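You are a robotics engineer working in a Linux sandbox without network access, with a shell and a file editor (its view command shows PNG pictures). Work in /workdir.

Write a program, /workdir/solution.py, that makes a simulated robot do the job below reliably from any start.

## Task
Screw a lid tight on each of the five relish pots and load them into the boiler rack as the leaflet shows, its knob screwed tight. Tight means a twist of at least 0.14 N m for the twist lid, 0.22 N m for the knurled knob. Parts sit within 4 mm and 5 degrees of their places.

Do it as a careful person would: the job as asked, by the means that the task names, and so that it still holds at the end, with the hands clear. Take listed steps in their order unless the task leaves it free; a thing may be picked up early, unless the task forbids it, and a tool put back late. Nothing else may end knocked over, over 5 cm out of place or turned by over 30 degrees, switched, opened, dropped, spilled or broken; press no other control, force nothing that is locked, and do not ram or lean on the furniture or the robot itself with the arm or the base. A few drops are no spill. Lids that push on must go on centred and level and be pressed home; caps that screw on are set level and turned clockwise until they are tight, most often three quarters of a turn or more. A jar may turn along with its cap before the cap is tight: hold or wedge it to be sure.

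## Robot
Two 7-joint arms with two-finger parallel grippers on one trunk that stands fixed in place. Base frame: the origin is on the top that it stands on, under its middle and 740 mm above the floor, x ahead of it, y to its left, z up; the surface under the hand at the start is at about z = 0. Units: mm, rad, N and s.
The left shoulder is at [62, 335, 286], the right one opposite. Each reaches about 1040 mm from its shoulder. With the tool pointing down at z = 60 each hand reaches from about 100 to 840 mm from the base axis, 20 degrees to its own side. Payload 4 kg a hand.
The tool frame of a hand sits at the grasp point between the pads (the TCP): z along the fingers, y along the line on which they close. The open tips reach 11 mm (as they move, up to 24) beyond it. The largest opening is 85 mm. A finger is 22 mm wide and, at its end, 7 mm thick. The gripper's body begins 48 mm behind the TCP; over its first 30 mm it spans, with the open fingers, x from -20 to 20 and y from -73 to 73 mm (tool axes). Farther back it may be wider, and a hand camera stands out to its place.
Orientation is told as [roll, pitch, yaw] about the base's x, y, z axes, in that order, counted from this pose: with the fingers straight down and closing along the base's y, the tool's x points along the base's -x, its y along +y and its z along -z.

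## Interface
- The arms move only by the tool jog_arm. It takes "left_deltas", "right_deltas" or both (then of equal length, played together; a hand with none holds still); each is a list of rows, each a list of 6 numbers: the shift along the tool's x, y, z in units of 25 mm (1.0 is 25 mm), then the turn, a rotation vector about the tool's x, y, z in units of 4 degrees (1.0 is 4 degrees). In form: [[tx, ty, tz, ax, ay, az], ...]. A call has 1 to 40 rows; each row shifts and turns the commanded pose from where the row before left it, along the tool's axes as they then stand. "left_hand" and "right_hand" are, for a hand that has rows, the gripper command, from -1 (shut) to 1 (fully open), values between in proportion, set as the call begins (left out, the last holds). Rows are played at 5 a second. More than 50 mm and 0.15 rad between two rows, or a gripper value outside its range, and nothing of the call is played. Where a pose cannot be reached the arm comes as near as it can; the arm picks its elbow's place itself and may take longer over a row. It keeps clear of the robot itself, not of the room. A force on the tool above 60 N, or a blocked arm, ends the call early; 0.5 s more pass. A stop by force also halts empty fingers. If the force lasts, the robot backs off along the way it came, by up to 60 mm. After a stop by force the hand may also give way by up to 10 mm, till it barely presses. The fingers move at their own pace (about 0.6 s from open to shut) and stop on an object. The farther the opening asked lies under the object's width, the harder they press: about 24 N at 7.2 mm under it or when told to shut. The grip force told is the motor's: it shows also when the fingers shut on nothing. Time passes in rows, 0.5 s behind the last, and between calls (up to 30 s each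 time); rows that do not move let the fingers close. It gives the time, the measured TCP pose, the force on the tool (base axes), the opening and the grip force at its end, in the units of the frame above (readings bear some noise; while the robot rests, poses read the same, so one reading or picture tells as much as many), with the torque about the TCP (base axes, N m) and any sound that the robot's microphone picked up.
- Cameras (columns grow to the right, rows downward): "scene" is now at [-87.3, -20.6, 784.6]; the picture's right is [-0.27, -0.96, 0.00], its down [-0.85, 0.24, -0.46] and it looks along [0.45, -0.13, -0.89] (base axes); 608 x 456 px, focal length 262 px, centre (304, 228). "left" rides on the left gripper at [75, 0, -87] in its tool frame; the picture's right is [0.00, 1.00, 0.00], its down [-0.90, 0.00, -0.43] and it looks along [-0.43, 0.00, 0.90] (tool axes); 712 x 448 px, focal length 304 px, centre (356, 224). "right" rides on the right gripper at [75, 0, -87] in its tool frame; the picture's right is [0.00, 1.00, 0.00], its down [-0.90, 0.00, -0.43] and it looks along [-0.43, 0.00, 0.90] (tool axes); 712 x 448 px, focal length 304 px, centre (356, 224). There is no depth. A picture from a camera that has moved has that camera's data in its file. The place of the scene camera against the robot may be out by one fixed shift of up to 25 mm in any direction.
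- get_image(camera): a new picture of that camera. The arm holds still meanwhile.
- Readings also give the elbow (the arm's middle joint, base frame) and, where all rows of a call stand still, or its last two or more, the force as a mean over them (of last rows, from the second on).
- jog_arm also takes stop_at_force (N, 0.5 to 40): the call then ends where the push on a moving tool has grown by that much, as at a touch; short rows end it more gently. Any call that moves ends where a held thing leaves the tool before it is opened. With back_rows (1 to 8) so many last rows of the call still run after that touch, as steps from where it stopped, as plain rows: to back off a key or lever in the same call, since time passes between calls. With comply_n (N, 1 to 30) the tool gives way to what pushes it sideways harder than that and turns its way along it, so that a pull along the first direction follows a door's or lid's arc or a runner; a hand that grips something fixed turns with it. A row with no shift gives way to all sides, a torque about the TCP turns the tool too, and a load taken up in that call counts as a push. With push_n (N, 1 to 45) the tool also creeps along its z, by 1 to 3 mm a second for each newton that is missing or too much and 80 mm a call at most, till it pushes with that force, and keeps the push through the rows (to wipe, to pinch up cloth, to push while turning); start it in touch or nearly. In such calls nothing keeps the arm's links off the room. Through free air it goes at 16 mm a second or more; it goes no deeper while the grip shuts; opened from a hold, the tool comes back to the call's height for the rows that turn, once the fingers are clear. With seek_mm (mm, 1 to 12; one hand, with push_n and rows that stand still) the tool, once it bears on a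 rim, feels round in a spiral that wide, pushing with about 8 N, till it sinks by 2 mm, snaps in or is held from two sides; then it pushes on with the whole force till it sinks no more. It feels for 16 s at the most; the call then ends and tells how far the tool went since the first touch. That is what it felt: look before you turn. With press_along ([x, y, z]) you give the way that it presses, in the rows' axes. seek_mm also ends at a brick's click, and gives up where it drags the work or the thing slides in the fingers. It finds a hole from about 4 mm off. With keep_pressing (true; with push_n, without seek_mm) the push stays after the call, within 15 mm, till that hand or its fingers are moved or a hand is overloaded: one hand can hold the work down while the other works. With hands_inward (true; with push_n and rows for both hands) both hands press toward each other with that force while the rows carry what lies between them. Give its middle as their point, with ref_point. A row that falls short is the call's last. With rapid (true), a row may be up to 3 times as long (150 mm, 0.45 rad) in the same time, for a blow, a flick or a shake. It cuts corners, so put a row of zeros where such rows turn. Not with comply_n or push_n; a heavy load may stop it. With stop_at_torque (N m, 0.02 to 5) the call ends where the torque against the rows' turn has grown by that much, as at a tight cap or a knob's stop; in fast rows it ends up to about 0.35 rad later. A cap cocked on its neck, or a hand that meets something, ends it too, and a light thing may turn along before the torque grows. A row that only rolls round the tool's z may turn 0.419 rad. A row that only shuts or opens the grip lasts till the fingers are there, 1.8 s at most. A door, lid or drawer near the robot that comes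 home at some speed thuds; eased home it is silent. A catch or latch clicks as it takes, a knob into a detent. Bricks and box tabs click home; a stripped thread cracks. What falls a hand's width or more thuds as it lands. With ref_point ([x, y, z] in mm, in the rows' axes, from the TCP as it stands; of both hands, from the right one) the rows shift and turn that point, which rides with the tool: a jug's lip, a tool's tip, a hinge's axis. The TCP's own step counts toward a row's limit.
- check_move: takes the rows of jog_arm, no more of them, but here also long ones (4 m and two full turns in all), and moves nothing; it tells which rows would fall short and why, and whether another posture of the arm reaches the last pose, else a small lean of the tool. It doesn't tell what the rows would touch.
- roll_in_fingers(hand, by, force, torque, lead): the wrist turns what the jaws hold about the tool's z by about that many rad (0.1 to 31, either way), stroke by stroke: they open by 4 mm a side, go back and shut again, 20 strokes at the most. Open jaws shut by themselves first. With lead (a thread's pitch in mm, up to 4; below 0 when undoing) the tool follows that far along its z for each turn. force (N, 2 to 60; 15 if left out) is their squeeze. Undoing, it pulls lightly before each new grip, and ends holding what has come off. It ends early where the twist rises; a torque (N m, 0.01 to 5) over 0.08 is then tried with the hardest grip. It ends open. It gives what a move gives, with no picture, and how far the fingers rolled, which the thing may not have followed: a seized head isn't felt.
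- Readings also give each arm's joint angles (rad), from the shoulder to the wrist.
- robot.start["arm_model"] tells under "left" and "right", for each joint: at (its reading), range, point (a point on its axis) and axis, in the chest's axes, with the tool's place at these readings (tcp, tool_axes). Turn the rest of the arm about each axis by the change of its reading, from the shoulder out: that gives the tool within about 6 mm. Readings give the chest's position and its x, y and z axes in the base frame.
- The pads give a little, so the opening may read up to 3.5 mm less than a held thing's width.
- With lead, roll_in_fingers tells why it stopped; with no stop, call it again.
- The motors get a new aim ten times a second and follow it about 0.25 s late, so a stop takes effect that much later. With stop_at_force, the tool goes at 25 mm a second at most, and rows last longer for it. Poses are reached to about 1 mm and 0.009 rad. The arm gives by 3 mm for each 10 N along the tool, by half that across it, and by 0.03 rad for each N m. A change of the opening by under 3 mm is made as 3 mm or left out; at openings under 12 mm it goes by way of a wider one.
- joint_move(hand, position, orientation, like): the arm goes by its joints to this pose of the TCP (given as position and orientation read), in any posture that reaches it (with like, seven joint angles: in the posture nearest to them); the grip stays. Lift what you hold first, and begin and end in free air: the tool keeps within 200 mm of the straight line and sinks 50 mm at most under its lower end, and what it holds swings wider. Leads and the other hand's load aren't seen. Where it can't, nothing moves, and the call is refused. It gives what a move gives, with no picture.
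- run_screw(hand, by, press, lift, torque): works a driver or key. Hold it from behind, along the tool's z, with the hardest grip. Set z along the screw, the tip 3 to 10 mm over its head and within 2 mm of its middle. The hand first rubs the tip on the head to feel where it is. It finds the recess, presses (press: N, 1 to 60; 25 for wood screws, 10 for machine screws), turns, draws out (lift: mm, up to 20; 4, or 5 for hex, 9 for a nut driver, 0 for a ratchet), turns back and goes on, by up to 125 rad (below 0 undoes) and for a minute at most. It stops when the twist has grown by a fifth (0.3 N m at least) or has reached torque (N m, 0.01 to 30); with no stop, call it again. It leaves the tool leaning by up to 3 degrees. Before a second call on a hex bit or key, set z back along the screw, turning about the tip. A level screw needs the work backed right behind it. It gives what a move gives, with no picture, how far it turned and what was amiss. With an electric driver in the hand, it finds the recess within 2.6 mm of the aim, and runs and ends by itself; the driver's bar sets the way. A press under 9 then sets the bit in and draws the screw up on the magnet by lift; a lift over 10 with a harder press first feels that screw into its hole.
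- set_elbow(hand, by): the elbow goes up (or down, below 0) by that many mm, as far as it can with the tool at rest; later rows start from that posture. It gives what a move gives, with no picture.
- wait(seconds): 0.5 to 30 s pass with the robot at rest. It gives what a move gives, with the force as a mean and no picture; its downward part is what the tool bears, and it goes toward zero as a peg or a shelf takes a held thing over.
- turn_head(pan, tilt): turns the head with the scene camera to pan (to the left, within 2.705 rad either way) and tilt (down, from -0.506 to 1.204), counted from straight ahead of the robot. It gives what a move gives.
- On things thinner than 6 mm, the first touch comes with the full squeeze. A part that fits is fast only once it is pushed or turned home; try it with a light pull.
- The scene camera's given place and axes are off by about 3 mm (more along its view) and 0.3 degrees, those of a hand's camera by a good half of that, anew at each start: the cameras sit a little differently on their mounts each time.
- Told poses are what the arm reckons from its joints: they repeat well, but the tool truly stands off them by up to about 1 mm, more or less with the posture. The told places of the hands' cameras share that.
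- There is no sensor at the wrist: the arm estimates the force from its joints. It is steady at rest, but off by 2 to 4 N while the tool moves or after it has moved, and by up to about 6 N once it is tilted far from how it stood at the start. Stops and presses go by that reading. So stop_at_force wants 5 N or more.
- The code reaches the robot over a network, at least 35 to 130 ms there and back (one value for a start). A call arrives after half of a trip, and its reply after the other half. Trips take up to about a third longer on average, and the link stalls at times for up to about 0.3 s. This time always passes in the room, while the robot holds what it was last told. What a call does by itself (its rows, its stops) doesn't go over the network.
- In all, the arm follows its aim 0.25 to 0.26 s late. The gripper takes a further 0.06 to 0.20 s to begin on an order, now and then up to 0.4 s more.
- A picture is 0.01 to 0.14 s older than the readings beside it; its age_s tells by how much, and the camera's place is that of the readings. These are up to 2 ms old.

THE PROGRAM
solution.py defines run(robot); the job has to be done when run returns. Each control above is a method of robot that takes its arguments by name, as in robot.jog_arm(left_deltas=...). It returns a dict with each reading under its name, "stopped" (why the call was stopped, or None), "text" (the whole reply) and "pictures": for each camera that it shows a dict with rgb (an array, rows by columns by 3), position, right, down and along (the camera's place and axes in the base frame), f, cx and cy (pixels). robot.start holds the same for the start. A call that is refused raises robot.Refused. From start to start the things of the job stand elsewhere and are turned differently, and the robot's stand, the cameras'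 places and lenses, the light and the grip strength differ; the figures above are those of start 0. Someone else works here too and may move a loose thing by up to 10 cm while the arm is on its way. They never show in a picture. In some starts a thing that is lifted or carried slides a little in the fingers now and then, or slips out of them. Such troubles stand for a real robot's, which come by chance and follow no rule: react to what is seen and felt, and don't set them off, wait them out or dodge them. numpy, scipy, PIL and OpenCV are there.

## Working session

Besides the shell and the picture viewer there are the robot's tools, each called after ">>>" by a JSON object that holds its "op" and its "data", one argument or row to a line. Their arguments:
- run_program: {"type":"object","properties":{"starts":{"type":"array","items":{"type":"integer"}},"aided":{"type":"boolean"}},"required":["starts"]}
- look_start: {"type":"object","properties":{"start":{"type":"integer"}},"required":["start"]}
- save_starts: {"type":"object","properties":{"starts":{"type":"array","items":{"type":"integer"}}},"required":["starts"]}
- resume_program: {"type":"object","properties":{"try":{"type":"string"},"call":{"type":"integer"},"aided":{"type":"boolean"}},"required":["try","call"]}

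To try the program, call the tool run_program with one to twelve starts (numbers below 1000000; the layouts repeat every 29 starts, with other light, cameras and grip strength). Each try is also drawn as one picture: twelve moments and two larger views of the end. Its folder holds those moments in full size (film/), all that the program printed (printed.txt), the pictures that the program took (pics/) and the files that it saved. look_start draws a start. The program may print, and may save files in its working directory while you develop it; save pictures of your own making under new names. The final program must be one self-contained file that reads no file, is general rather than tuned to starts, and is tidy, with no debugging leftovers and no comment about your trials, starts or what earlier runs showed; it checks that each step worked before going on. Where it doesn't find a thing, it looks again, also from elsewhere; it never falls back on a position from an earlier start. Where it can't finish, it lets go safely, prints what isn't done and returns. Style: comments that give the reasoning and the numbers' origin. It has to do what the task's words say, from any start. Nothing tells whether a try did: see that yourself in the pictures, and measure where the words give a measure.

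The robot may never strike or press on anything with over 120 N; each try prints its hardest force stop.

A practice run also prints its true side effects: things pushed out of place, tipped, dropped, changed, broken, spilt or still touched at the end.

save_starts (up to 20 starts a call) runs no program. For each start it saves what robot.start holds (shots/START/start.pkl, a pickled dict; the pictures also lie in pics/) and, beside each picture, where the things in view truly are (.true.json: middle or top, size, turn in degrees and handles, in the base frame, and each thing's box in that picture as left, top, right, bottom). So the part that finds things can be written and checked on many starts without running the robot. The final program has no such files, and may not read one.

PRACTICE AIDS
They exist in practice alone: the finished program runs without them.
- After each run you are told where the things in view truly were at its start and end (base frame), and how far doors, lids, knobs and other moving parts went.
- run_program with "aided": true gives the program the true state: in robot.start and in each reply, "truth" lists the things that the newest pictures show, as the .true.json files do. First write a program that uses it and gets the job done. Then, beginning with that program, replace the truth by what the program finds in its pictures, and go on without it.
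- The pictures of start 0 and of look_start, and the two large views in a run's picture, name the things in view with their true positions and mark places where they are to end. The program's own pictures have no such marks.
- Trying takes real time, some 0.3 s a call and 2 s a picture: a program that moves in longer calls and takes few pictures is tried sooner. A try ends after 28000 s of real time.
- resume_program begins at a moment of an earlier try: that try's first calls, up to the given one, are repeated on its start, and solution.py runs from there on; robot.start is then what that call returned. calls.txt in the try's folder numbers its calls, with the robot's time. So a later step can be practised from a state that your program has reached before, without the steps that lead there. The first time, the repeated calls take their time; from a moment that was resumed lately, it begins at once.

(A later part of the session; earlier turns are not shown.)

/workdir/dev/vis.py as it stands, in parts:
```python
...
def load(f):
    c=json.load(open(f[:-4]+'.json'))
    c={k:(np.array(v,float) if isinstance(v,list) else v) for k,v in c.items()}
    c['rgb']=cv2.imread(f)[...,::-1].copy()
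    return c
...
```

```bash
cd /workdir; cat src/2_eyes.py
```

```text
# ---------------------------------------------------------------------------- outlines

@dataclass(frozen=True, eq=False)
class Rim:
    """Points along an upright wall that has this colour on its inside.

    Points and outward normals are complex numbers, x + iy, in the thing's own frame. Where the
    wall faces the camera its outline is its bottom edge, elsewhere its top edge.
    """
    colour: str
    points: np.ndarray
    normals: np.ndarray
    bottom: object
    top: object
    depth: float = 20.0   # how far inside the wall the colour is sure


def round_rim(colour, radius, bottom, top, count, middles=(0,), depth=20.0):
    """The rim of a cylinder; a radius below zero stands for a bore."""
    spokes = np.exp(2j * pi * np.arange(count) / count)
    points = np.concatenate([middle + abs(radius) * spokes for middle in middles])
    return Rim(colour, points, np.tile(np.sign(radius) * spokes, len(middles)), bottom, top, depth)


# For each kind its rims, and the least mean contrast that tells it from a chance likeness. Radii
# and heights are those at which the colours' edges show in close pictures. The relish is seen
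# through the pot's mouth: the glass bounds it on the near side, its own level on the far side.
OUTLINES = {
    RACK: ([round_rim("grey", 94, 0, 4, 90)], 0.45),
    DISC: ([round_rim("blue", 67.5, 1.5, 2.7, 60)], 0.45),
    DIVIDER: ([round_rim("blue", radius, 19, 29, 12, RING_ORBIT * np.exp(1j * FIFTH * np.arange(5)), depth=1.0)
               for radius in (30.5, -28.5)], 0.08),
    POT: ([round_rim("relish", 21.1, 68, 63, 36)], 0.42),
    LID: ([round_rim("gold", 25.8, -0.7, 9, 36)], 0.3),
    KNOB: ([round_rim("black", 17, 27, 28.5, 32)], 0.45),
    CLOSED_POT: ([round_rim("gold", 25.8, 58.6, 68.3, 36)], 0.3),
}
KNOB_SHANK = round_rim("black", 12, 0, 0, 32)   # shows under the head when the knob is held
# The rack's holes lie on four circles, each with a hole in each of the five straight rows.
HOLES = round_rim("dark", 2.5, PLATE_TOP, PLATE_TOP, 4, [
    radius * np.exp(2j * pi * n / count)
    for radius, count in ((30, 10), (46, 15), (62, 20), (78, 25)) for n in range(count)])

# The ways in which a place (x, y, z, angle) may be free, each scaled to shift an outline by a mm.
SLIDES, RISES, TURNS = [[1, 0, 0, 0], [0, 1, 0, 0]], [[0, 0, 1, 0]], [[0, 0, 0, 1 / RING_ORBIT]]


def joint_rims(things):
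    """The rims of all these things as one outline, about the first one's foot."""
    return [replace(rim, points=complex(*(thing.foot - things[0].foot)[:2]) + rim.points * np.exp(1j * thing.angle),
                    normals=rim.normals * np.exp(1j * thing.angle),
                    bottom=rim.bottom + thing.foot[2], top=rim.top + thing.foot[2])
            for thing in things for rim in OUTLINES[thing.kind][0]]


def hull(thing, margin=3.0):
    """Points whose hull encloses the thing; of a post or hub only as much as of the part under it."""
    radius, top = thing.kind.solids[0]
    return thing.foot + np.vstack([circle(radius + margin, z, 20) for z in (0, top + margin)])


def finger_hulls(opening):
    """The pads and the links behind them, in tool axes, as the hand camera shows them."""
    tip, face = tip_reach(opening), opening / 2
    pad = (face - 1, tip + 1), (face + 8, tip + 1), (face + 16, tip - 6), (face - 1, tip - 40), (face + 16, tip - 40)
    link = (face - 4, tip - 36), (face + 33, tip - 44), (4, -56), (face + 36, -75), (4, -75)
    return [np.array([(x, side * y, z) for x in (-half, half) for y, z in corners])
            for corners, half in ((pad, 12), (link, 20)) for side in (1, -1)]


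class Leaflet:
    """The leaflet on its stand: a wedge, given by the middle of its lower edge and the way it leans."""
    HALF_WIDTH, DEPTH, HEIGHT, LEAN = 210.0, 193.0, 265.0, radians(30)

    def __init__(self, front, angle):
        self.front, self.back, self.along = front, heading(angle), heading(angle + pi / 2)

    @classmethod
    def rims(cls):
        """Its lower edge, and the lower half of its sides, which have the table behind them."""
        across, up = np.linspace(-1, 1, 12) * (cls.HALF_WIDTH - 15), np.linspace(15, 140, 6)
        sides = [Rim("paper", up * tan(cls.LEAN) + side * cls.HALF_WIDTH, np.full(6, side), up, up)
                 for side in (1j, -1j)]
        return [Rim("paper", 1j * across, np.full(12, -1 + 0j), 0, 0), *sides]

    def hull(self):
        profile = (-3, 0), (self.DEPTH, 0), (self.HEIGHT * tan(self.LEAN), self.HEIGHT + 5)
        return np.array([self.front + side * (self.HALF_WIDTH + 5) * self.along + back * self.back + z * UP
                         for side in (1, -1) for back, z in profile])

    def distance(self, points):
        offsets = points - self.front
        behind, beside = offsets @ self.back, np.abs(offsets @ self.along) - self.HALF_WIDTH
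        across = np.maximum(behind - self.DEPTH, offsets[:, 2] * sin(self.LEAN) - behind * cos(self.LEAN))
        outside = np.where((beside > 0) & (across > 0), np.hypot(beside, across), np.maximum(beside, across))
        return np.maximum(outside, offsets[:, 2] - self.HEIGHT)


class Table:
    """The table's top, which lies square to the robot."""

    def __init__(self, low, high):
        self.low, self.high = low, high
        self.edges = [(heading(0), high[0]), (heading(pi / 2), high[1]),
                      (heading(pi), -low[0]), (heading(-pi / 2), -low[1])]

    def grid(self, step, margin):
        axes = [np.arange(low + margin, high - margin, step) for low, high in zip(self.low, self.high)]
        return np.stack(np.meshgrid(*axes, 0.0, indexing="ij"), axis=-1).reshape(-1, 3)


# ---------------------------------------------------------------------------- pictures

def ramp(values, low, high):
    return np.clip((values - low) / (high - low), 0, 1)


def lattice(counts):
    return np.array(list(product(*(range(-count, count + 1) for count in counts))), float)


class Picture:
    """A picture with its geometry, and maps of how much each pixel looks like each material."""

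    def __init__(self, shot, tints):
        """tints counts the yellowish tints in all of this camera's pictures; this one is added."""
        self.position = np.array(shot["position"], float)
        self.axes = np.array([shot["right"], shot["down"], shot["along"]], float)
        self.focal, self.centre = shot["f"], np.array([shot["cx"], shot["cy"]]) - 0.5
        # The ratios of red and blue to green do not change with the light's strength, and a
        # camera's cast only shifts their logarithms. The table has the commonest yellowish tint.
        red, green, blue = cv2.split(np.log(cv2.GaussianBlur(np.float32(shot["rgb"]), (0, 0), 0.7) + 4))
        red, blue, lit = red - green, blue - green, green > np.log(50)
        counts, reds, blues = np.histogram2d(red[lit], blue[lit], tints.shape, ((-0.27, 0.33), (-0.63, -0.23)))
        tints += counts
        row, column = np.unravel_index(cv2.GaussianBlur(tints, (0, 0), 1.5).argmax(), tints.shape)
        # Blue, grey, the table and gold lie near one line of tints, at a yellow of -0.9, 0, 1 and 2.
        # Red tells how far off that line a pixel is, and light how much brighter than the table nearby.
        self.yellow = 1 + (float(blues[column:column + 2].mean()) - blue) / 0.4
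        self.red = (red - float(reds[row:row + 2].mean())) / 0.4 - 0.25 * (self.yellow - 1)
        table = np.float32(lit & (np.hypot(self.yellow - 1, self.red) < 0.2))
        usual = (green * (table + 1e-3)).sum() / (table + 1e-3).sum()
        self.light = green - (cv2.blur(green * table, (121, 121)) + 0.02 * usual) / (cv2.blur(table, (121, 121)) + 0.02)
        self.light[green > np.log(250)] *= 3   # what is clipped is brighter than it shows
        self.hidden = np.zeros(green.shape, np.uint8)
        self.maps = {}

    def paint(self, colour):
        yellow, red, light = self.yellow, self.red, self.light
        match colour:
            case "table":
                return ramp(np.hypot(yellow - 1, 2 * red), 0.6, 0.3) * ramp(light, -1.0, -0.7)
            case "paper":
                return 1 - self.paint("table")
            case "gold":   # its highlights are paler, but brighter than the table
                return np.maximum(ramp(yellow, 1.15, 1.6), ramp(light, 0.15, 0.35) * ramp(yellow, 0.4, 0.8))
            case "relish":   # from pale pink in a highlight to deep red
                return 1.3 * np.sqrt(ramp(red, 0.1, 2.4))
            case "blue":
                return ramp(yellow + red, 0.9, -1.2)
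            case "grey":
                return ramp(yellow, 0.95, 0.05) * ramp(yellow, -0.7, -0.3) * ramp(red, 0.5, 0.2)
            case "black":   # its top is a dull grey, its sides mirror the table darkly
                return ramp(0.6 * (1 - yellow) - light, 0.4, 1.4) * ramp(yellow, -0.7, -0.3) * ramp(red, 0.5, 0.2)
            case "dark":   # the divider's blue rings are left out
                return np.where(self.paint("blue") > 0.6, np.nan, -light)

    def project(self, points):
        seen = (points - self.position) @ self.axes.T
        return np.clip(self.centre + self.focal * seen[..., :2] / np.maximum(seen[..., 2:], 1), -30000, 30000)

    def without(self, hulls):
        """The same picture, less what these hulls cover."""
        picture = copy(self)
        picture.hidden, picture.maps = self.hidden.copy(), {}
        for points in hulls:
            if ((points - self.position) @ self.axes[2]).max() > 1:
                cv2.fillConvexPoly(picture.hidden, cv2.convexHull(np.int32(self.project(points))), 1)
        return picture

    def sample(self, colour, points):
        """The colour's strength at rows of points; NaN where they are hidden or out of view."""
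        if colour not in self.maps:
            self.maps[colour] = np.float32(np.where(self.hidden, np.nan, self.paint(colour)))
        pixels = np.float32(self.project(points))
        return np.vstack([cv2.remap(self.maps[colour], part, None, cv2.INTER_LINEAR, borderValue=np.nan)
                          for part in np.array_split(pixels, len(pixels) // 30000 + 1)])

    def contrast(self, rims, places, gap):
        """How much more colour there is just inside the rims than outside, for places (x, y, z, angle)."""
        middles, turns = places[:, :1] + 1j * places[:, 1:2], np.exp(1j * places[:, 3:])
        # An edge is smeared over a pixel or so to each side.
        gap = np.maximum(gap, 1.2 * np.linalg.norm(places[:, :3] - self.position, axis=1, keepdims=True) / self.focal)
        parts = []
        for rim in rims:
            points, normals = middles + rim.points * turns, rim.normals * turns
            facing = ((complex(*self.position[:2]) - points) * normals.conj()).real > 0
            z = places[:, 2:3] + np.where(facing, rim.bottom, rim.top)
            inside, outside = (self.sample(rim.colour, np.dstack([xy.real, xy.imag, z]))
                               for xy in (points - np.minimum(gap, rim.depth) * normals, points + gap * normals))
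            parts.append(inside - outside)
        return np.hstack(parts)

    def scores(self, rims, places, gap, in_view=1.0):
        """The mean contrast for each place; less of it counts where less than this share is in view."""
        parts = (self.contrast(rims, part, gap) for part in np.array_split(places, len(places) // 1000 + 1))
        return np.concatenate([np.nan_to_num(part).mean(axis=1) / np.maximum(np.isfinite(part).mean(axis=1), in_view)
                               for part in parts])

    def likeness(self, kind, place, in_view):
        """The outline's contrast there as a multiple of the least one; none unless this share is in view."""
        rims, least = OUTLINES[kind]
        contrast = self.contrast(rims, place[None], 1.5)
        return np.nanmean(contrast) / least if np.isfinite(contrast).mean() >= in_view else 0.0

    def stands_free(self, thing):
        """Whether the table shows round it. That tells the knob from black parts of the robot."""
        radius, top = thing.kind.solids[0]
        around = self.sample("table", thing.foot + circle(radius + 9, top, 24)[None])
        return np.nan_to_num(around, nan=0.5).mean() > (0.62 if thing.kind is KNOB else 0.2)

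    def bare(self, thing):
        """Whether mostly the table shows where the thing's body or hub would be."""
        radius, top = thing.kind.solids[-1]
        body = thing.foot + np.array([circle(0.7 * radius, z, 6) for z in np.linspace(0, top, 4)])
        return np.nan_to_num(self.sample("table", body)).mean() > 0.55


def fit(pictures, rims, places, step, moves, in_view=1.0):
    """The place where the rims show best: the best of these, refined along the moves in ever finer steps."""
    while True:
        scores = sum(picture.scores(rims, places, 0.75 * step, in_view) for picture in pictures)
        best, step = places[scores.argmax()], step / 2
        if step < 0.1:
            return best
        places = best + step * lattice([2] * len(moves)) @ moves


def fit_near(picture, thing, reach, moves=SLIDES, in_view=1.0):
    """The place where the thing shows best, within that reach of where it is thought to be."""
    step, moves = min(4.0, reach / 2), moves + TURNS * (thing.kind is DIVIDER)
    places = [*thing.foot, thing.angle] + step * lattice([int(np.ceil(reach / step))] * len(moves)) @ moves
    return fit([picture], OUTLINES[thing.kind][0], places, step, moves, in_view)


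def sightings(picture, table, kinds):
    """The things on the table that the picture shows. What one covers cannot be taken for another."""
    found, grid = [], table.grid(5, margin=15)
    grid = grid[np.linalg.norm(grid - picture.position, axis=1) < 1200]   # beyond, the knob is under 9 pixels wide
    for kind in kinds:
        rims, least = OUTLINES[kind]
        radius, top = kind.solids[-1]
        coloured = np.nan_to_num(picture.sample(rims[0].colour, grid[:, None] + circle(0.7 * radius, top, 3)))
        angles = np.radians(np.arange(0, 72, 4)) if kind is DIVIDER else [0.0]
        places = np.array([(*foot, angle) for foot in grid[coloured.max(axis=1) > 0.5] for angle in angles])
        if not len(places):
            continue
        scores = picture.scores(rims, places, 4.0)
        for _ in range(kind.count + 5):
            if scores.max() < least / 2.5:
                break
            first = places[scores.argmax()]
            scores[np.hypot(*(places - first)[:, :2].T) < 1.7 * kind.radius] = 0
            place = fit_near(picture, Thing(kind, first[:3], first[3]), 4)
            thing = Thing(kind, place[:3], place[3], blur=np.linalg.norm(place[:3] - picture.position) / 100)
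            if picture.likeness(kind, place, 0.85) > 1 and picture.stands_free(thing) and not picture.bare(thing):
                found.append(thing)
                picture = picture.without([hull(thing, margin=-3.0)])
    return found


HEAD_PANS = (-0.6, 0.6, 0.0)   # together these views cover the table


class Eyes:
    """Takes the pictures, and keeps the room's list of things in line with them."""

    def __init__(self, link, room):
        self.link, self.room = link, room
        self.sought = KINDS
        self.refuted = []   # what was seen from afar but not from close by
        self.tints = defaultdict(lambda: np.zeros((60, 40)))
        self.shifts = defaultdict(lambda: np.zeros(3))   # each camera's true place less the told one

    def take(self, camera):
        picture = Picture(self.link.call("get_image", camera=camera)["pictures"][camera], self.tints[camera])
        return picture.without([self.room.leaflet.hull()] if self.room.leaflet else [])

    def from_head(self, pan):
        self.link.call("turn_head", pan=pan, tilt=1.15)
        picture = self.take("scene")
        picture.position += self.shifts["scene"]
        # The black fingertips would pass for the knob.
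        box = np.array(list(product((-45, 45), (-95, 95), (-130, 40))))
        return picture.without([arm.at + box @ arm.axes.T for arm in self.room.arms])

    def from_hand(self, arm):
        picture = self.take(arm.name)
        picture.position += self.shifts[arm.name] @ picture.axes
        picture.hidden[-25:] = 1   # the palm
        return picture.without([arm.at + points @ arm.axes.T for points in finger_hulls(arm.width)])

    # ------------------------------------------------------------------ the first survey

    def map_room(self, from_head, from_hands):
        """Find the table, the leaflet and the things, and how far the head camera's told place is out."""
        for _ in range(2):
            self.room.table = self.find_table(from_head + from_hands)
            self.room.leaflet = self.find_leaflet(from_head + from_hands)
            far, near = ([picture.without([self.room.leaflet.hull()]) for picture in pictures]
                         for pictures in (from_head, from_hands))
            if not self.shifts["scene"].any():
                self.shifts["scene"] = self.head_shift(far, near)
                for picture in from_head:
                    picture.position += self.shifts["scene"]
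        for picture in far + near:
            self.update(picture)

    @staticmethod
    def find_table(pictures):
        """The largest yellow patch; its neighbours are of other colours."""
        xs, ys = np.arange(-700, 1500, 10.0), np.arange(-1200, 1200, 10.0)
        plane = np.stack(np.meshgrid(xs, ys, 0.0, indexing="ij"), axis=-1)[:, :, 0]
        yellow = np.any([picture.sample("table", plane) > 0.7 for picture in pictures], axis=0)
        count, patches, sizes, _ = cv2.connectedComponentsWithStats(
            cv2.morphologyEx(np.uint8(yellow), cv2.MORPH_OPEN, np.ones((5, 5))))
        if count < 2:
            raise Trouble("no table in sight")
        top = patches == 1 + sizes[1:, cv2.CC_STAT_AREA].argmax()
        xs, ys = (axis[lengths > 0.25 * lengths.max()] for axis, lengths in ((xs, top.sum(1)), (ys, top.sum(0))))
        return Table((xs[0], ys[0]), (xs[-1], ys[-1]))

    def find_leaflet(self, pictures):
        table = self.room.table
        places = np.array([(*foot, angle) for foot in table.grid(24, 60) for angle in np.arange(54) * 2 * pi / 54])
        # Its stand is on the table too, which rules out the table's own edges.
        backs = places[:, :2] + Leaflet.DEPTH * np.column_stack([np.cos(places[:, 3]), np.sin(places[:, 3])])
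        places = places[((backs > table.low) & (backs < table.high)).all(axis=1)]
        place = fit(pictures, Leaflet.rims(), places, 24, SLIDES + [[0, 0, 0, 1 / Leaflet.HALF_WIDTH]])
        return Leaflet(place[:3], place[3])

    def head_shift(self, from_head, from_hands):
        """The shift that brings the things in the head's pictures onto those in the hands' pictures."""
        sure = [thing for picture in from_hands for thing in sightings(picture, self.room.table, KINDS)]
        slopes, misses = [], []
        for picture in from_head:
            for thing in sightings(picture, self.room.table, KINDS):
                ray = thing.foot + UP * thing.kind.solids[0][1] - picture.position
                for twin in sure:
                    if twin.kind is thing.kind and apart(twin.foot, thing.foot) < 50:
                        slopes += [[1, 0, -ray[0] / ray[2]], [0, 1, -ray[1] / ray[2]]]
                        misses += list((twin.foot - thing.foot)[:2])
        slopes = np.reshape(slopes, (-1, 3))
        return least_squares(lambda shift: [*(slopes @ shift - misses), *(shift / 8)], np.zeros(3),
                             loss="soft_l1", f_scale=3).x

    def calibrate(self, arm, pictures, rack):
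        """The rack stands at one place on the table, so where it seems to be tells the camera's error."""
        seeming = [fit_near(picture, rack, 8, SLIDES + RISES)[:3] for picture in pictures]
        slopes = [np.hstack([np.eye(3)[:, :2], -picture.axes.T]) for picture in pictures]
        x, y, *shift = np.linalg.lstsq(np.vstack(slopes), np.hstack(seeming), rcond=None)[0]
        rack.foot = np.array([x, y, 0.0])
        self.shifts[arm.name] += shift

    # ------------------------------------------------------------------ keeping track

    def update(self, picture):
        """Add what is newly in sight, move what has been moved, and forget what is gone."""
        room = self.room
        picture = picture.without(map(hull, room.loaded))
        seen = sightings(picture, room.table, [kind for kind in self.sought if kind is not RACK or not room.loaded])
        room.loose = [old for old in room.loose if old.kind is RACK or not picture.bare(old)
                      or any(apart(new.foot, old.foot) < old.kind.radius for new in room.known(old.kind, seen))]
        for new in seen:
            old = min(room.known(new.kind), key=lambda old: apart(old.foot, new.foot), default=None)
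            if not old or (new.kind is not RACK and apart(old.foot, new.foot) > 1.7 * new.kind.radius):
                # A refuted thing counts again only when it shows from close by, within 350 mm.
                ghosts = room.known(new.kind, self.refuted) if new.blur > 3.5 else []
                if all(apart(new.foot, ghost.foot) > 25 for ghost in ghosts):
                    room.loose.append(new)
            elif new.blur < old.blur or apart(old.foot, new.foot) > new.blur + old.blur:
                old.foot, old.angle, old.blur = new.foot, new.angle, new.blur

    @staticmethod
    def measure(picture, thing, reach=8.0):
        """Fit the thing's place anew, within that reach; False if it does not show there.

        A thing that is expected needs less contrast than a new one: highlights can pale it.
        """
        place = fit_near(picture, thing, reach, in_view=0.4)
        if picture.likeness(thing.kind, place, 0.3) < 0.7:
            return False
        thing.foot, thing.angle, thing.blur = place[:3], place[3], 1.0
        return True

    def confirm(self, picture, thing):
        """Whether the thing shows within 3 mm of its place."""
        twin = copy(thing)
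        return self.measure(picture, twin) and apart(twin.foot, thing.foot) < 3

    def measure_rack(self, picture, rack):
        """Fit the rack and what is in it as one piece, which someone may have moved; False if it does not show."""
        stack = [rack, *self.room.loaded]
        rims, moves = joint_rims(stack), SLIDES + TURNS
        near = [*rack.foot, 0] + 3 * lattice([2, 2, 2]) @ moves
        far = fit_near(picture, rack, 130) * [1, 1, 1, 0] + 3 * lattice([60]) @ TURNS
        places = np.array([fit([picture], rims, first, 3, moves, in_view=0.3) for first in (near, far)])
        # What lies under other parts adds no contrast, so a true fit scores from 0.2 up.
        scores = picture.scores(rims, places, 1.5, in_view=0.3)
        if scores.max() < 0.15:
            return False
        *foot, angle = places[int(scores[1] > 1.3 * scores[0])]
        axis, turn = rack.foot, Rotation.from_rotvec(angle * UP)
        for thing in stack:
            thing.foot, thing.angle = foot + turn.apply(thing.foot - axis), thing.angle + angle
        return True

    @staticmethod
    def find_lid_over(picture, seat):
        """The place of a lid over this ring or leaning out of it, at whatever height; or None."""
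        place = fit_near(picture, Thing(LID, seat + UP * 80), 28, SLIDES + RISES, in_view=0.4)
        return place[:3] if picture.likeness(LID, place, 0.3) > 1 else None

    @staticmethod
    def measure_holes(picture, rack):
        """The rack's own angle shows only in its pattern of holes."""
        rack.angle = fit([picture], [HOLES], np.array([(*rack.foot, radians(n)) for n in range(72)]), 1, TURNS)[3]

    @staticmethod
    def measure_load(picture, arm):
        """Allow for what the load has slid in the fingers; False if it does not show between them."""
        thing, load = arm.carried(), arm.load
        rims = OUTLINES[thing.kind][0] + [KNOB_SHANK] * (thing.kind is KNOB)
        moves = [[*heading(arm.pose.yaw), 0], *RISES, [*arm.axes[:, 1], 0]] + TURNS * (thing.kind is DIVIDER)
        places = np.array([
            fit([picture], rims, [*thing.foot, thing.angle] + spacing * lattice(counts[:len(moves)]) @ moves,
                step, moves, in_view=0.3)
            for counts, spacing, step in (([1, 1, 2, 12], 1, 0.7), ([4, 4, 1, 4], 3, 3))])
        # Along the line of sight a fit scatters by 2 mm, more than the grasp does. So it counts
        # only if it is clearly better than any fit near the place where the thing was grasped.
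        stayed, slid = picture.scores(rims, places, 1.5, in_view=0.3)
        *foot, angle = places[int(slid > 1.1 * stayed)]
        if slid > 1.1 * stayed:
            load.offset = arm.axes.T @ (foot - arm.at) * [1, 0, 1]
        load.angle = angle - arm.pose.yaw
        return max(stayed, slid) > 0.25
```

```bash
cd /workdir; ls runs | tail -30; ls runs/028_start144; grep -n ">>>\|STOP\|leant" runs/028_start144/log.txt | cut -c1-330 | head -50
```

```text
024_start11
024_start16
024_start2
024_start27
025_start27
026_start117
026_start119
026_start120
026_start121
026_start122
026_start123
026_start124
026_start125
026_start128
026_start129
026_start130
026_start131
027_start120
028_start133
028_start134
028_start135
028_start136
028_start137
028_start138
028_start139
028_start140
028_start141
028_start142
028_start144
028_start149
calls.txt
film
film.png
log.txt
pics
pics.jsonl
printed.txt
solution.py
states.jsonl
56:54 116.5 r  set_divider/insert/feel dz82 a-0 {'stop_at_force': 7} [494.6, -43.8, 63.0] F [0.8, -1.1, 0.9] Tz 0.36 w 24.5 40.3 q [0.9, 0.7, 0.2, 2.2, -0.3, -0.3, -0.1] STOP stopped in row 39 (right hand): the force on the tool changed by as much as was asked; the commanded pose now   R(501,-41,0 y88 t0) V(508,-41,4 y89 t0)
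82:72 146.1 r  seat_pot/insert/feel dz39 a0 {'stop_at_force': 7} [521.1, 10.6, 56.7] F [-0.1, -0.6, -1.4] Tz 0.17 w 53.3 39.8 q [0.8, 0.9, 0.3, 1.4, -0.3, 0.9, 0.8] STOP stopped in row 20 (right hand): the force on the tool changed by as much as was asked; the commanded pose now   P(521,12,4 y-29 t0)
107:91 180.4 r  seat_pot/insert/feel dz39 a-0 {'stop_at_force': 7} [458.3, -8.4, 57.0] F [0.4, -1.2, -2.4] Tz 0.17 w 53.3 39.9 q [0.7, 0.8, 0.1, 1.6, -0.1, 0.8, -1.2] STOP stopped in row 20 (right hand): the force on the tool changed by as much as was asked; the commanded pose now   P(458,-8,4 y179 t0)
131:109 210.9 r  seat_pot/insert/feel dz39 a-0 {'stop_at_force': 7} [456.5, -74.6, 57.1] F [0.1, -1.6, -1.4] Tz 0.12 w 54.0 39.4 q [0.5, 0.7, -0.1, 1.7, 0.1, 0.7, -0.1] STOP stopped in row 20 (right hand): the force on the tool changed by as much as was asked; the commanded pose now   P(456,-74,4 y-30 t0)
154:126 240.7 r  seat_pot/insert/feel dz38 a-0 {'stop_at_force': 7} [519.2, -95.6, 58.5] F [-0.6, -0.4, -2.2] Tz 0.28 w 53.3 39.7 q [0.4, 0.8, -0.3, 1.5, 0.5, 0.9, 0.9] STOP stopped in row 20 (right hand): the force on the tool changed by as much as was asked; the commanded pose now   P(519,-96,4 y-155 t0)
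179:145 274.8 r  seat_pot/insert/feel dz39 a0 {'stop_at_force': 7} [558.6, -43.3, 56.4] F [-0.8, -2.2, -1.6] Tz 0.3 w 53.5 39.4 q [0.5, 0.9, 0.0, 1.3, -0.0, 0.9, -0.5] STOP stopped in row 20 (right hand): the force on the tool changed by as much as was asked; the commanded pose now   P(558,-43,4 y107 t0)
238:197 360.3 l  tighten_lid/park/take_way dz-234 a-42  [424.3, 88.6, 377.7] F [-0.4, 0.3, 1.5] Tz -0.05 other [-1.4, -0.2, -1.6] 0.08 w 85.2 0.1 q [0.7, -0.2, 0.0, 2.1, 0.1, 0.5, -0.1] STOP stopped in row 16 (left hand): the arm was blocked (upper arm on something outside); the commanded pose is now ['the left upper arm leant o
239:199 363.6 l  tighten_lid/park/take_way dz-85 a-29  [339.3, 329.7, 400.1] F [0.0, 2.3, 0.5] Tz 0.08 other [-1.4, -0.1, -1.6] 0.06 w 85.2 0.0 q [0.4, -0.1, 0.3, 1.6, 0.0, 1.6, -0.0]  ['the left upper arm leant on something, up to 7 N', 'hardest press of base, trunk or arm so far: 59 N', 'stops so far: 1'] 
240:>>> tightening a lid: the left arm stopped in row 16 (left hand): the arm was blocked (upper arm on something outside); the commanded pose is now the measured one
254:209 378.8 r  seat_pot/insert/feel dz39 a0 {'stop_at_force': 7} [521.3, 9.0, 102.1] F [-1.0, -1.8, -2.3] Tz -0.09 w 52.3 40.2 q [0.5, 0.8, -0.2, 1.3, 0.2, 1.0, 0.5] STOP stopped in row 9 (right hand): the force on the tool changed by as much as was asked; the commanded pose now l ['hardest press of base, trunk or arm so far: 
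255:210 382.5 r  seat_pot/insert/press dz0 a0 {'push_n': 8, 'seek_mm': 3} [520.7, 7.9, 78.0] F [-0.4, -1.5, -0.7] Tz 0.03 w 52.3 39.5 q [0.5, 0.9, -0.2, 1.3, 0.2, 1.0, 0.5] STOP stopped in row 5 (right hand): it sank and bears again, or is held from two sides; the commanded pose is now t ['the right tool went since the first tou
279:228 411.4 r  set_lid/insert/feel dz16 a-0 {'stop_at_force': 7} [458.9, -7.8, 89.6] F [0.4, -0.1, 1.7] Tz -0.03 w 52.3 39.6 q [0.4, 0.8, -0.5, 1.6, 0.4, 0.9, 1.3] STOP stopped in row 8 (right hand): the force on the tool changed by as much as was asked; the commanded pose now l ['hardest press of base, trunk or arm so far: 59
315:263 465.3 l  tighten_lid/park/take_way dz-235 a-42  [420.6, 54.2, 373.9] F [-0.9, 0.2, 0.7] Tz 0.04 other [0.6, -0.1, -3.6] 0.19 w 85.2 0.1 q [0.8, -0.2, 0.1, 2.1, 0.2, 0.4, -0.2] STOP stopped in row 15 (left hand): the arm was blocked (upper arm on something outside); the commanded pose is now ['the left upper arm leant on 
316:265 468.0 l  tighten_lid/park/take_way dz-100 a-32  [419.7, 120.6, 373.7] F [0.6, 2.2, -0.7] Tz -0.14 other [0.5, -0.2, -3.4] 0.19 w 85.2 0.0 q [0.7, -0.2, 0.1, 2.0, 0.1, 0.7, -0.2] STOP stopped in row 5 (left hand): the arm was blocked; the commanded pose is now the measured one ['the left upper arm leant on something, up t
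317:>>> tightening a lid: the left arm stopped in row 5 (left hand): the arm was blocked; the commanded pose is now the measured one
331:276 486.3 r  seat_pot/insert/feel dz38 a-0 {'stop_at_force': 7} [459.0, -8.3, 78.4] F [-0.1, 0.4, -1.1] Tz 0.05 w 51.6 37.3 q [0.8, 0.7, 0.2, 1.6, -0.2, 0.8, -1.2] STOP stopped in row 20 (right hand): the force on the tool changed by as much as was asked; the commanded pose now  ['hardest press of base, trunk or arm so far: 
356:295 516.2 r  set_lid/insert/feel dz16 a-0 {'stop_at_force': 7} [457.3, -74.7, 89.4] F [-0.1, -0.1, 1.2] Tz 0.03 w 52.1 38.8 q [0.3, 0.7, -0.4, 1.7, 0.4, 0.8, 1.1] STOP stopped in row 8 (right hand): the force on the tool changed by as much as was asked; the commanded pose now l ['hardest press of base, trunk or arm so far: 5
378:315 550.4 l  tighten_lid/take_way dz200 a42  [411.2, 199.7, 389.1] F [-1.0, 2.1, 0.8] Tz -0.07 other [0.2, -0.7, -2.6] 0.08 w 85.2 0.1 q [0.6, -0.2, 0.2, 1.9, 0.1, 1.0, -0.1] STOP stopped in row 8 (left hand): the arm was blocked; the commanded pose is now the measured one ['the left upper arm leant on something, up to 57 N'
379:317 553.2 l  tighten_lid/park/take_way dz-37 a-19  [340.0, 329.8, 400.4] F [1.5, 1.0, 1.6] Tz 0.0 other [0.1, -0.8, -2.5] 0.07 w 85.2 0.1 q [0.4, -0.1, 0.4, 1.6, 0.0, 1.6, -0.0]  ['the left upper arm leant on something, up to 19 N', 'hardest press of base, trunk or arm so far: 59 N', 'stops so far: 4'] 
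380:>>> tightening a lid: the left arm stopped in row 8 (left hand): the arm was blocked; the commanded pose is now the measured one
389:324 559.4 l  tighten_lid/take_way dz200 a42  [414.8, 177.4, 387.1] F [0.3, 2.7, 0.0] Tz -0.28 other [0.3, -0.8, -2.6] 0.08 w 85.2 0.1 q [0.6, -0.2, 0.1, 1.9, 0.1, 0.9, -0.1] STOP stopped in row 9 (left hand): the arm was blocked (upper arm on something outside); the commanded pose is now  ['the left upper arm leant on someth
390:326 562.3 l  tighten_lid/park/take_way dz-46 a-22  [340.3, 330.0, 400.3] F [-1.8, 2.2, -0.3] Tz 0.02 other [0.3, -0.7, -2.6] 0.08 w 85.2 0.1 q [0.4, -0.1, 0.3, 1.6, 0.0, 1.6, -0.0]  ['the left upper arm leant on something, up to 14 N', 'hardest press of base, trunk or arm so far: 80 N', 'stops so far: 5'] 
391:>>> tightening a lid: the left arm stopped in row 9 (left hand): the arm was blocked (upper arm on something outside); the commanded pose is now the measured one
413:347 590.6 l  tighten_lid/park/take_way dz-234 a-42  [421.2, 66.0, 375.3] F [-1.3, -0.6, 0.2] Tz 0.19 other [-0.4, 0.9, -2.5] 0.2 w 85.2 0.1 q [0.7, -0.2, 0.0, 2.1, 0.1, 0.4, -0.2] STOP stopped in row 15 (left hand): the arm was blocked; the commanded pose is now the measured one ['the left upper arm leant on something, up to
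414:349 594.1 l  tighten_lid/park/take_way dz-94 a-31  [339.7, 329.9, 399.7] F [-0.6, 2.6, -1.0] Tz 0.06 other [-0.4, 0.8, -2.5] 0.19 w 85.2 0.1 q [0.4, -0.1, 0.4, 1.7, 0.0, 1.6, -0.0]  ['the left upper arm leant on something, up to 36 N', 'hardest press of base, trunk or arm so far: 80 N', 'stops so far: 6'] 
415:>>> tightening a lid: the left arm stopped in row 15 (left hand): the arm was blocked; the commanded pose is now the measured one
468:393 672.5 r  set_lid/insert/feel dz16 a0 {'stop_at_force': 7} [519.4, -96.9, 89.6] F [-0.7, -0.2, 1.9] Tz 0.08 w 52.1 39.5 q [0.3, 0.7, -0.2, 1.6, 0.2, 0.9, 1.1] STOP stopped in row 8 (right hand): the force on the tool changed by as much as was asked; the commanded pose now l ['hardest press of base, trunk or arm so far: 80
493:416 714.6 l  tighten_lid/take_way dz200 a42 {'left_hand': 1.0} [411.4, 194.7, 388.1] F [0.0, 0.7, -0.9] Tz -0.08 other [-1.1, -0.2, -2.2] 0.06 w 85.2 0.0 q [0.6, -0.2, 0.2, 1.9, 0.1, 1.0, -0.1] STOP stopped in row 8 (left hand): the arm was blocked (upper arm on something outside); the commanded pose is now  ['the left upper
494:418 717.5 l  tighten_lid/park/take_way dz-39 a-20  [339.4, 329.2, 399.8] F [0.5, 0.6, 0.7] Tz -0.04 other [-1.0, -0.2, -2.2] 0.05 w 85.2 0.1 q [0.4, -0.1, 0.4, 1.7, 0.0, 1.6, -0.0]  ['the left upper arm leant on something, up to 27 N', 'hardest press of base, trunk or arm so far: 80 N', 'stops so far: 7'] 
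495:>>> tightening a lid: the left arm stopped in row 8 (left hand): the arm was blocked (upper arm on something outside); the commanded pose is now the measured one
504:425 724.7 l  tighten_lid/take_way dz200 a42  [422.2, 127.5, 384.6] F [-0.5, 1.1, 0.4] Tz 0.03 other [-0.4, -0.1, -2.3] 0.02 w 85.2 0.0 q [0.6, -0.2, 0.0, 2.0, 0.1, 0.7, -0.1] STOP stopped in row 10 (left hand): the arm was blocked (upper arm on something outside); the commanded pose is now ['the left upper arm leant on somet
506:>>> tightening a lid: the left arm stopped in row 10 (left hand): the arm was blocked (upper arm on something outside); the commanded pose is now the measured one
527:447 754.8 l  tighten_lid/park/take_way dz-234 a-42  [423.0, 86.1, 375.6] F [-0.9, 0.7, 0.5] Tz 0.04 other [0.8, 0.1, -3.0] 0.16 w 85.2 0.0 q [0.7, -0.2, 0.1, 2.1, 0.0, 0.4, -0.0] STOP stopped in row 15 (left hand): the arm was blocked (upper arm on something outside); the commanded pose is now ['the left upper arm leant on s
528:449 756.3 l  tighten_lid/park/take_way dz-91 a-30  [419.3, 110.2, 371.2] F [-1.4, 0.3, 0.6] Tz 0.09 other [1.1, 0.4, -2.7] 0.16 w 85.2 0.1 q [0.7, -0.2, 0.1, 2.1, 0.1, 0.6, -0.1] STOP stopped in row 4 (left hand): the arm was blocked (upper arm on something outside); the commanded pose is now  ['the left upper arm leant on s
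529:>>> tightening a lid: the left arm stopped in row 4 (left hand): the arm was blocked (upper arm on something outside); the commanded pose is now the measured one
534:452 759.8 l  eat_pot/bring/travel/park/take_way dz-82 a-28  [339.7, 329.4, 401.8] F [0.4, 1.8, -0.3] Tz -0.01 w 85.2 0.0 q [0.4, -0.1, 0.4, 1.6, 0.0, 1.6, -0.0]  ['the left upper arm leant on something, up to 48 N', 'hardest press of base, trunk or arm so far: 80 N', 'stops so far: 10'] 
587:495 837.9 r  finish/put_aside/put_down/feel dz24 a-0 {'stop_at_force': 7} [652.1, -107.8, 73.9] F [0.3, -0.9, -0.9] Tz 0.02 w 52.1 39.4 q [0.4, 1.0, 0.2, 1.0, -0.1, 1.1, 0.1] STOP stopped in row 12 (right hand): the force on the tool changed by as much as was asked; the commanded pose now  ['hardest press of base, trunk or a
591:>>> Not done: tightening a lid, seating a pot, fetching the pots, setting the lids, setting the disc, setting the knob, tightening the knob
```

```bash
cd /workdir; cat dev/mkres.py; cat dev/ed.py; cat dev/ds.py; cat dev/pm.sh; cat dev/tables.json | head -c 3000; cat src/2_truth.py
```

```text
"""mkres.py run n [limit]: solution.py that resumes from the saved state at my call n; prints the robot's call number"""
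import sys,json,os,subprocess
run,n=sys.argv[1],int(sys.argv[2]); f=f'/workdir/runs/{run}/states.jsonl'
if os.path.exists(f): d=[d for d in map(json.loads,open(f)) if d['n']==n][-1]
else:
    sys.path.insert(0,'/workdir/dev'); from ev import *
    X=Replay(run); X.survey(); X.calib(); r=[r for r in X.R if r['n']>n][0]; R=X.room
    T=lambda t:(t[0],t[1],t[2],1.0,t[0] in('divider','closed pot'))
    park=lambda sd:([60+380*cos(radians(25)),sd*(330+380*sin(radians(25))),400],sd*radians(25))
    d=dict(table=[list(map(float,R.table.low)),list(map(float,R.table.high))],leaflet=[R.leaflet.front.tolist(),atan2(R.leaflet.back[1],R.leaflet.back[0])],loose=[T(t) for t in r['things'] if not t[3]],loaded=[T(t) for t in r['things'] if t[3]],
      shifts={k:v.tolist() for k,v in X.eyes.shifts.items()},sought=['rack','disc','divider','pot','closed pot','lid','knob'],troubled=True,working=r['cam'],parking=dict(left=park(1),right=park(-1)),opening=dict(left=0,right=68),load=None)
subprocess.run(['/workdir/mk.sh','dev'])
open('/workdir/solution.py','a').write(f'\n_STATE={d!r}\n_LIMIT={sys.argv[3] if len(sys.argv)>3 else 1e9}\n')
class F:
    def __init__(s,p): s.p='/workdir/src/'+p; s.s=open(s.p).read()
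    def rep(s,a,b):
        assert s.s.count(a)==1,(a,s.s.count(a))
        s.s=s.s.replace(a,b); open(s.p,'w').write(s.s)
"""dataset of logged pictures with truth"""
import json,glob,os,cv2,numpy as np,pickle
def index(run):
    recs=[json.loads(l) for l in open(f'/workdir/runs/{run}/pics.jsonl')]
    files=sorted(f for f in glob.glob(f'/workdir/runs/{run}/pics/*.png') if not os.path.basename(f).startswith('000_'))
    meta={f:json.load(open(f[:-4]+'.json')) for f in files}
    out=[]
    for r in recs:
        m=[f for f in files if f.endswith(r['cam']+'.png') and np.allclose(meta[f]['position'],r['position'],atol=0.06)]
        if m: r['file']=m[0]; files.remove(m[0]); r['run']=run; out.append(r)
    return out
def picture(r):
    c=json.load(open(r['file'][:-4]+'.json')); c['rgb']=cv2.imread(r['file'])[...,::-1].copy(); return c
def runs(pat='0[12][168]_*'): return sorted(os.path.basename(os.path.dirname(f)) for f in glob.glob(f'/workdir/runs/{pat}/pics.jsonl'))
_c={}
def allrecs(pat='0[12][1238]_*'):
    return [r for run in runs(pat) for r in index(run)]
if __name__=='__main__':
    from collections import Counter
    R=allrecs(); print(len(R),runs('0[12][18]_*')); print(Counter(r['who'].split('/')[-1] for r in R)); print(json.dumps({k:v for k,v in R[20].items() if k not in('truth','things')})); print(R[20]['truth'][0]); print(open(R[20]['file'][:-4]+'.json').read())
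#!/bin/bash
cd /workdir
export OMP_NUM_THREADS=1 OPENBLAS_NUM_THREADS=1
(timeout 560 python dev/mock.py "$1" "$2" "range(0,29,2)" > /tmp/m0 2>&1 &
timeout 560 python dev/mock.py "$1" "$2" "range(1,29,2)" > /tmp/m1 2>&1; wait)
cat /tmp/m0 /tmp/m1 | sort -n | cut -c1-330
{"0": [-40.0, -800.0, 850.0, 430.0], "1": [-40.0, -530.0, 840.0, 690.0], "2": [-70.0, -480.0, 1170.0, 410.0], "3": [-120.0, -400.0, 1110.0, 490.0], "4": [-140.0, -410.0, 1100.0, 480.0], "5": [-100.0, -640.0, 790.0, 580.0], "6": [-70.0, -370.0, 1140.0, 500.0], "7": [-50.0, -730.0, 840.0, 490.0], "8": [-40.0, -630.0, 850.0, 600.0], "9": [-270.0, -480.0, 940.0, 400.0], "10": [-80.0, -450.0, 1130.0, 420.0], "11": [-30.0, -730.0, 850.0, 490.0], "12": [-40.0, -730.0, 840.0, 480.0], "13": [-40.0, -640.0, 860.0, 590.0], "14": [-160.0, -470.0, 1060.0, 410.0], "15": [-40.0, -530.0, 850.0, 700.0], "16": [-130.0, -400.0, 1090.0, 490.0], "17": [-50.0, -540.0, 840.0, 690.0], "18": [-40.0, -740.0, 840.0, 480.0], "19": [-40.0, -730.0, 840.0, 490.0], "20": [-110.0, -360.0, 1090.0, 450.0], "21": [-120.0, -400.0, 1100.0, 490.0], "22": [-40.0, -420.0, 840.0, 800.0], "23": [-60.0, -480.0, 1160.0, 410.0], "24": [-120.0, -400.0, 1120.0, 480.0], "25": [-130.0, -400.0, 1080.0, 480.0], "26": [-40.0, -450.0, 850.0, 780.0], "27": [-40.0, -630.0, 840.0, 590.0], "28": [-90.0, -450.0, 1130.0, 430.0]}
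NAMES={'boiler rack':RACK,'ring divider':DIVIDER,'relish pot':POT,'twist lid':LID,'clamp disc':DISC,'knurled knob':KNOB}
def true_things(truth):
    out=[]
    for t in truth:
        if t['name'] in NAMES:
            k=NAMES[t['name']]; foot=np.array([*t['centre'][:2],t['foot_top_z'][0]],float); a=radians(t['yaw'])
            if k is DIVIDER: a-=pi/2; foot-=6.3*heading(a)
            if t.get('closed'): k=CLOSED_POT
            out.append(Thing(k,foot,a)); out[-1].tilt=t['tilt']
    return out
class Pic:
    def __init__(s,truth): s.things=true_things(truth)
    def without(s,h): return s
    def near(s,kind,foot,d):
        k=[t for t in s.things if t.kind is kind and np.linalg.norm(t.foot-foot)<d]
        return min(k,key=lambda t:np.linalg.norm(t.foot-foot)) if k else None
class Eyes:
    def __init__(s,link,room): s.link,s.room,s.sought,s.refuted=link,room,KINDS,[]
    def find_lid_over(s,*a): return None
    def from_head(s,pan):
        s.link.call('turn_head',pan=pan,tilt=1.15); return Pic(s.link.call('get_image',camera='scene')['truth'])
    def from_hand(s,arm): return Pic(s.link.call('get_image',camera=arm.name)['truth'])
    def update(s,pic):
        seen=[t for t in pic.things if t.foot[2]<2 and t.kind in s.sought]
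        s.room.loose=[o for o in s.room.loose if o.kind is RACK or any(t.kind is o.kind and apart(t.foot,o.foot)<o.kind.radius for t in seen)]
        for t in seen:
            k=[o for o in s.room.known(t.kind) if apart(o.foot,t.foot)<o.kind.radius or t.kind is RACK]
            if not k: s.room.loose.append(t)
            elif t.kind is not RACK or not s.room.loaded: k[0].foot,k[0].angle=t.foot,t.angle
    def measure(s,pic,thing,reach=8.):
        t=pic.near(thing.kind,thing.foot,reach+4)
        if t: thing.foot,thing.angle=t.foot,t.angle
        return bool(t)
    def confirm(s,pic,thing): return pic.near(thing.kind,thing.foot,3) is not None
    def calibrate(s,*a): pass
    def measure_holes(s,pic,rack): rack.angle=pic.near(RACK,rack.foot,30).angle
    def measure_load(s,pic,arm):
        t=pic.near(arm.load.thing.kind,arm.load_foot(),15)
        if not t: return False
        arm.load.offset=arm.axes.T@(t.foot-arm.at)*[1,0,1]; arm.load.angle=t.angle-arm.pose.yaw
        return True
    def measure_rack(s,pic,rack):
        t=pic.near(RACK,rack.foot,130)
        if not t: return False
        d=t.foot-rack.foot
        for o in [rack,*s.room.loaded]:
            o.foot=o.foot+d
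            if o.kind is DIVIDER and (v:=pic.near(DIVIDER,o.foot,5)): o.angle+=wrap(v.angle-o.angle,FIFTH)
        return True
```

View /workdir/runs/028_start144/film.png

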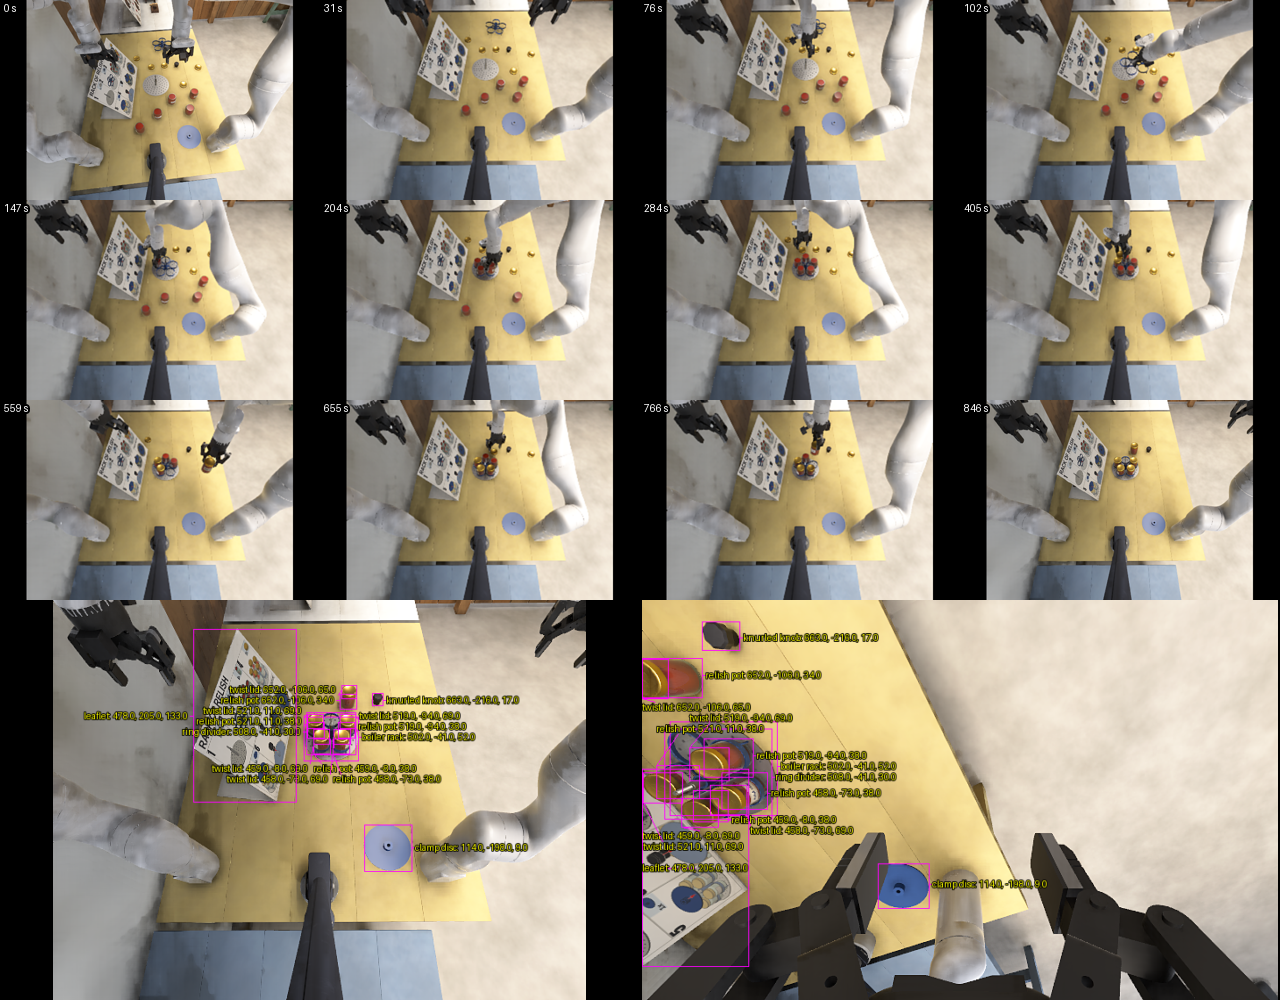

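```bash
cd /workdir; python - <<'E'
import pickle,glob,json
print(glob.glob('shots/*')[:5])
d=pickle.load(open(glob.glob('shots/*/start.pkl')[0],'rb'))
print(d.keys())
print(json.dumps(d['arm_model']['left'],indent=0)[:2500].replace('\n',' '))
E
head -1 runs/028_start144/states.jsonl | cut -c1-400; ls shots; cat dev/kin0.py | head -40
```

```text
['shots/3', 'shots/23', 'shots/8', 'shots/5', 'shots/17']
dict_keys(['stopped', 'text', 'clock', 'left_position', 'left_orientation', 'left_wrist_force', 'left_ft_torque', 'left_grip_width', 'left_gripper_force', 'left_joint angles', 'left_elbow', 'right_position', 'right_orientation', 'right_wrist_force', 'right_ft_torque', 'right_grip_width', 'right_gripper_force', 'right_joint angles', 'right_elbow', 'chest position', 'chest axes', 'head pan, tilt', 'pictures', 'arm_model'])
{ "at": [ 0.03124, 0.36879, -0.62675, 1.53572, 0.22096, 1.30778, 2.45655 ], "range": [ [ -3.05433, 3.05433 ], [ -2.19911, 2.19911 ], [ -3.05433, 3.05433 ], [ 0.03491, 2.53073 ], [ -3.05433, 3.05433 ], [ -2.04204, 2.04204 ], [ -3.05433, 3.05433 ] ], "point": [ [ 60.0, 330.0, -128.3 ], [ 60.2, 335.4, 0.0 ], [ 136.2, 339.4, 196.3 ], [ 208.3, 332.0, 393.9 ], [ 360.8, 199.8, 341.2 ], [ 440.0, 135.1, 313.8 ], [ 440.0, 134.8, 146.4 ] ], "axis": [ [ 0.0, 0.0, -1.0 ], [ 0.0312, 0.9995, 0.0 ], [ 0.3603, -0.0112, 0.9328 ], [ 0.5721, 0.7924, -0.2114 ], [ 0.749, -0.6099, -0.259 ], [ 0.6315, 0.7754, 0.0003 ], [ 0.001, -0.0004, -1.0 ] ], "slides": [ false, false, false, false, false, false, false ], "tcp": [ 440.2, 134.8, 4.3 ], "tool_axes": [ [ -1.0, -0.0015, -0.001 ], [ -0.0015, 1.0, -0.0004 ], [ 0.001, -0.0004, -1.0 ] ] }
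{"n": 35, "table": [[-80.0, -440.0], [1130.0, 430.0]], "leaflet": [[468.4375, 107.6875, 0.0], 1.4626186850617524], "loose": [["rack", [502.25525892857524, -42.53442577279475, 0.0], -0.1640625, 2.7052022221083583, false], ["disc", [117.125, -199.5, 0.0], 0.0, 6.269446352151041, false], ["pot", [262.375, -33.25, 0.0], 0.0, 5.877605491396986, false], ["pot", [185.875, 74.75, 0.0], 0.0, 6.692218900521
0
1
10
11
12
13
14
15
16
17
18
19
2
20
21
22
23
24
25
26
27
28
3
4
5
6
7
8
9
class Kin:
    def __init__(s,m,chest):
        s.at=np.array(m['at']); s.rng=np.array(m['range']); s.pt=np.array(m['point'])+chest; s.ax=np.array(m['axis'],float)
        s.ax/=np.linalg.norm(s.ax,axis=1)[:,None]
        s.tcp=np.array(m['tcp'])+chest; s.R=Rot.from_matrix(np.array(m['tool_axes']).T).as_matrix()
    def fk(s,q):
        R=np.eye(3);t=np.zeros(3);P=[];A=[]
        for i in range(7):
            p=R@s.pt[i]+t;a=R@s.ax[i];P.append(p);A.append(a)
            Ri=Rot.from_rotvec(a*(q[i]-s.at[i])).as_matrix()
            R=Ri@R;t=Ri@(t-p)+p
        return R@s.tcp+t,R@s.R,np.array(P),np.array(A)
    def ik(s,p,R,q7=0.):
        d=p-309.5*R[:,2]-s.pt[1]
        q=np.array([np.arctan2(d[1],d[0])*s.ax[0][2],0.6,0,1.3,0,1.2,q7])
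        fr=[0,1,3,4,5,6]
        for it in range(60):
            t,Rt,P,A=s.fk(q)
            e=np.r_[(p-t)/300,Rot.from_matrix(R@Rt.T).as_rotvec()]
            if np.abs(e).max()<1e-4: break
            J=np.vstack([np.cross(A,t-P).T/300,A.T])[:,fr]
            dq=np.linalg.solve(J.T@J+1e-3*np.eye(6),J.T@e)
            q[fr]+=dq*min(1,0.5/np.abs(dq).max())
        q[6]=(q[6]+np.pi)%(2*np.pi)-np.pi
        return q,np.abs(e).max()
```

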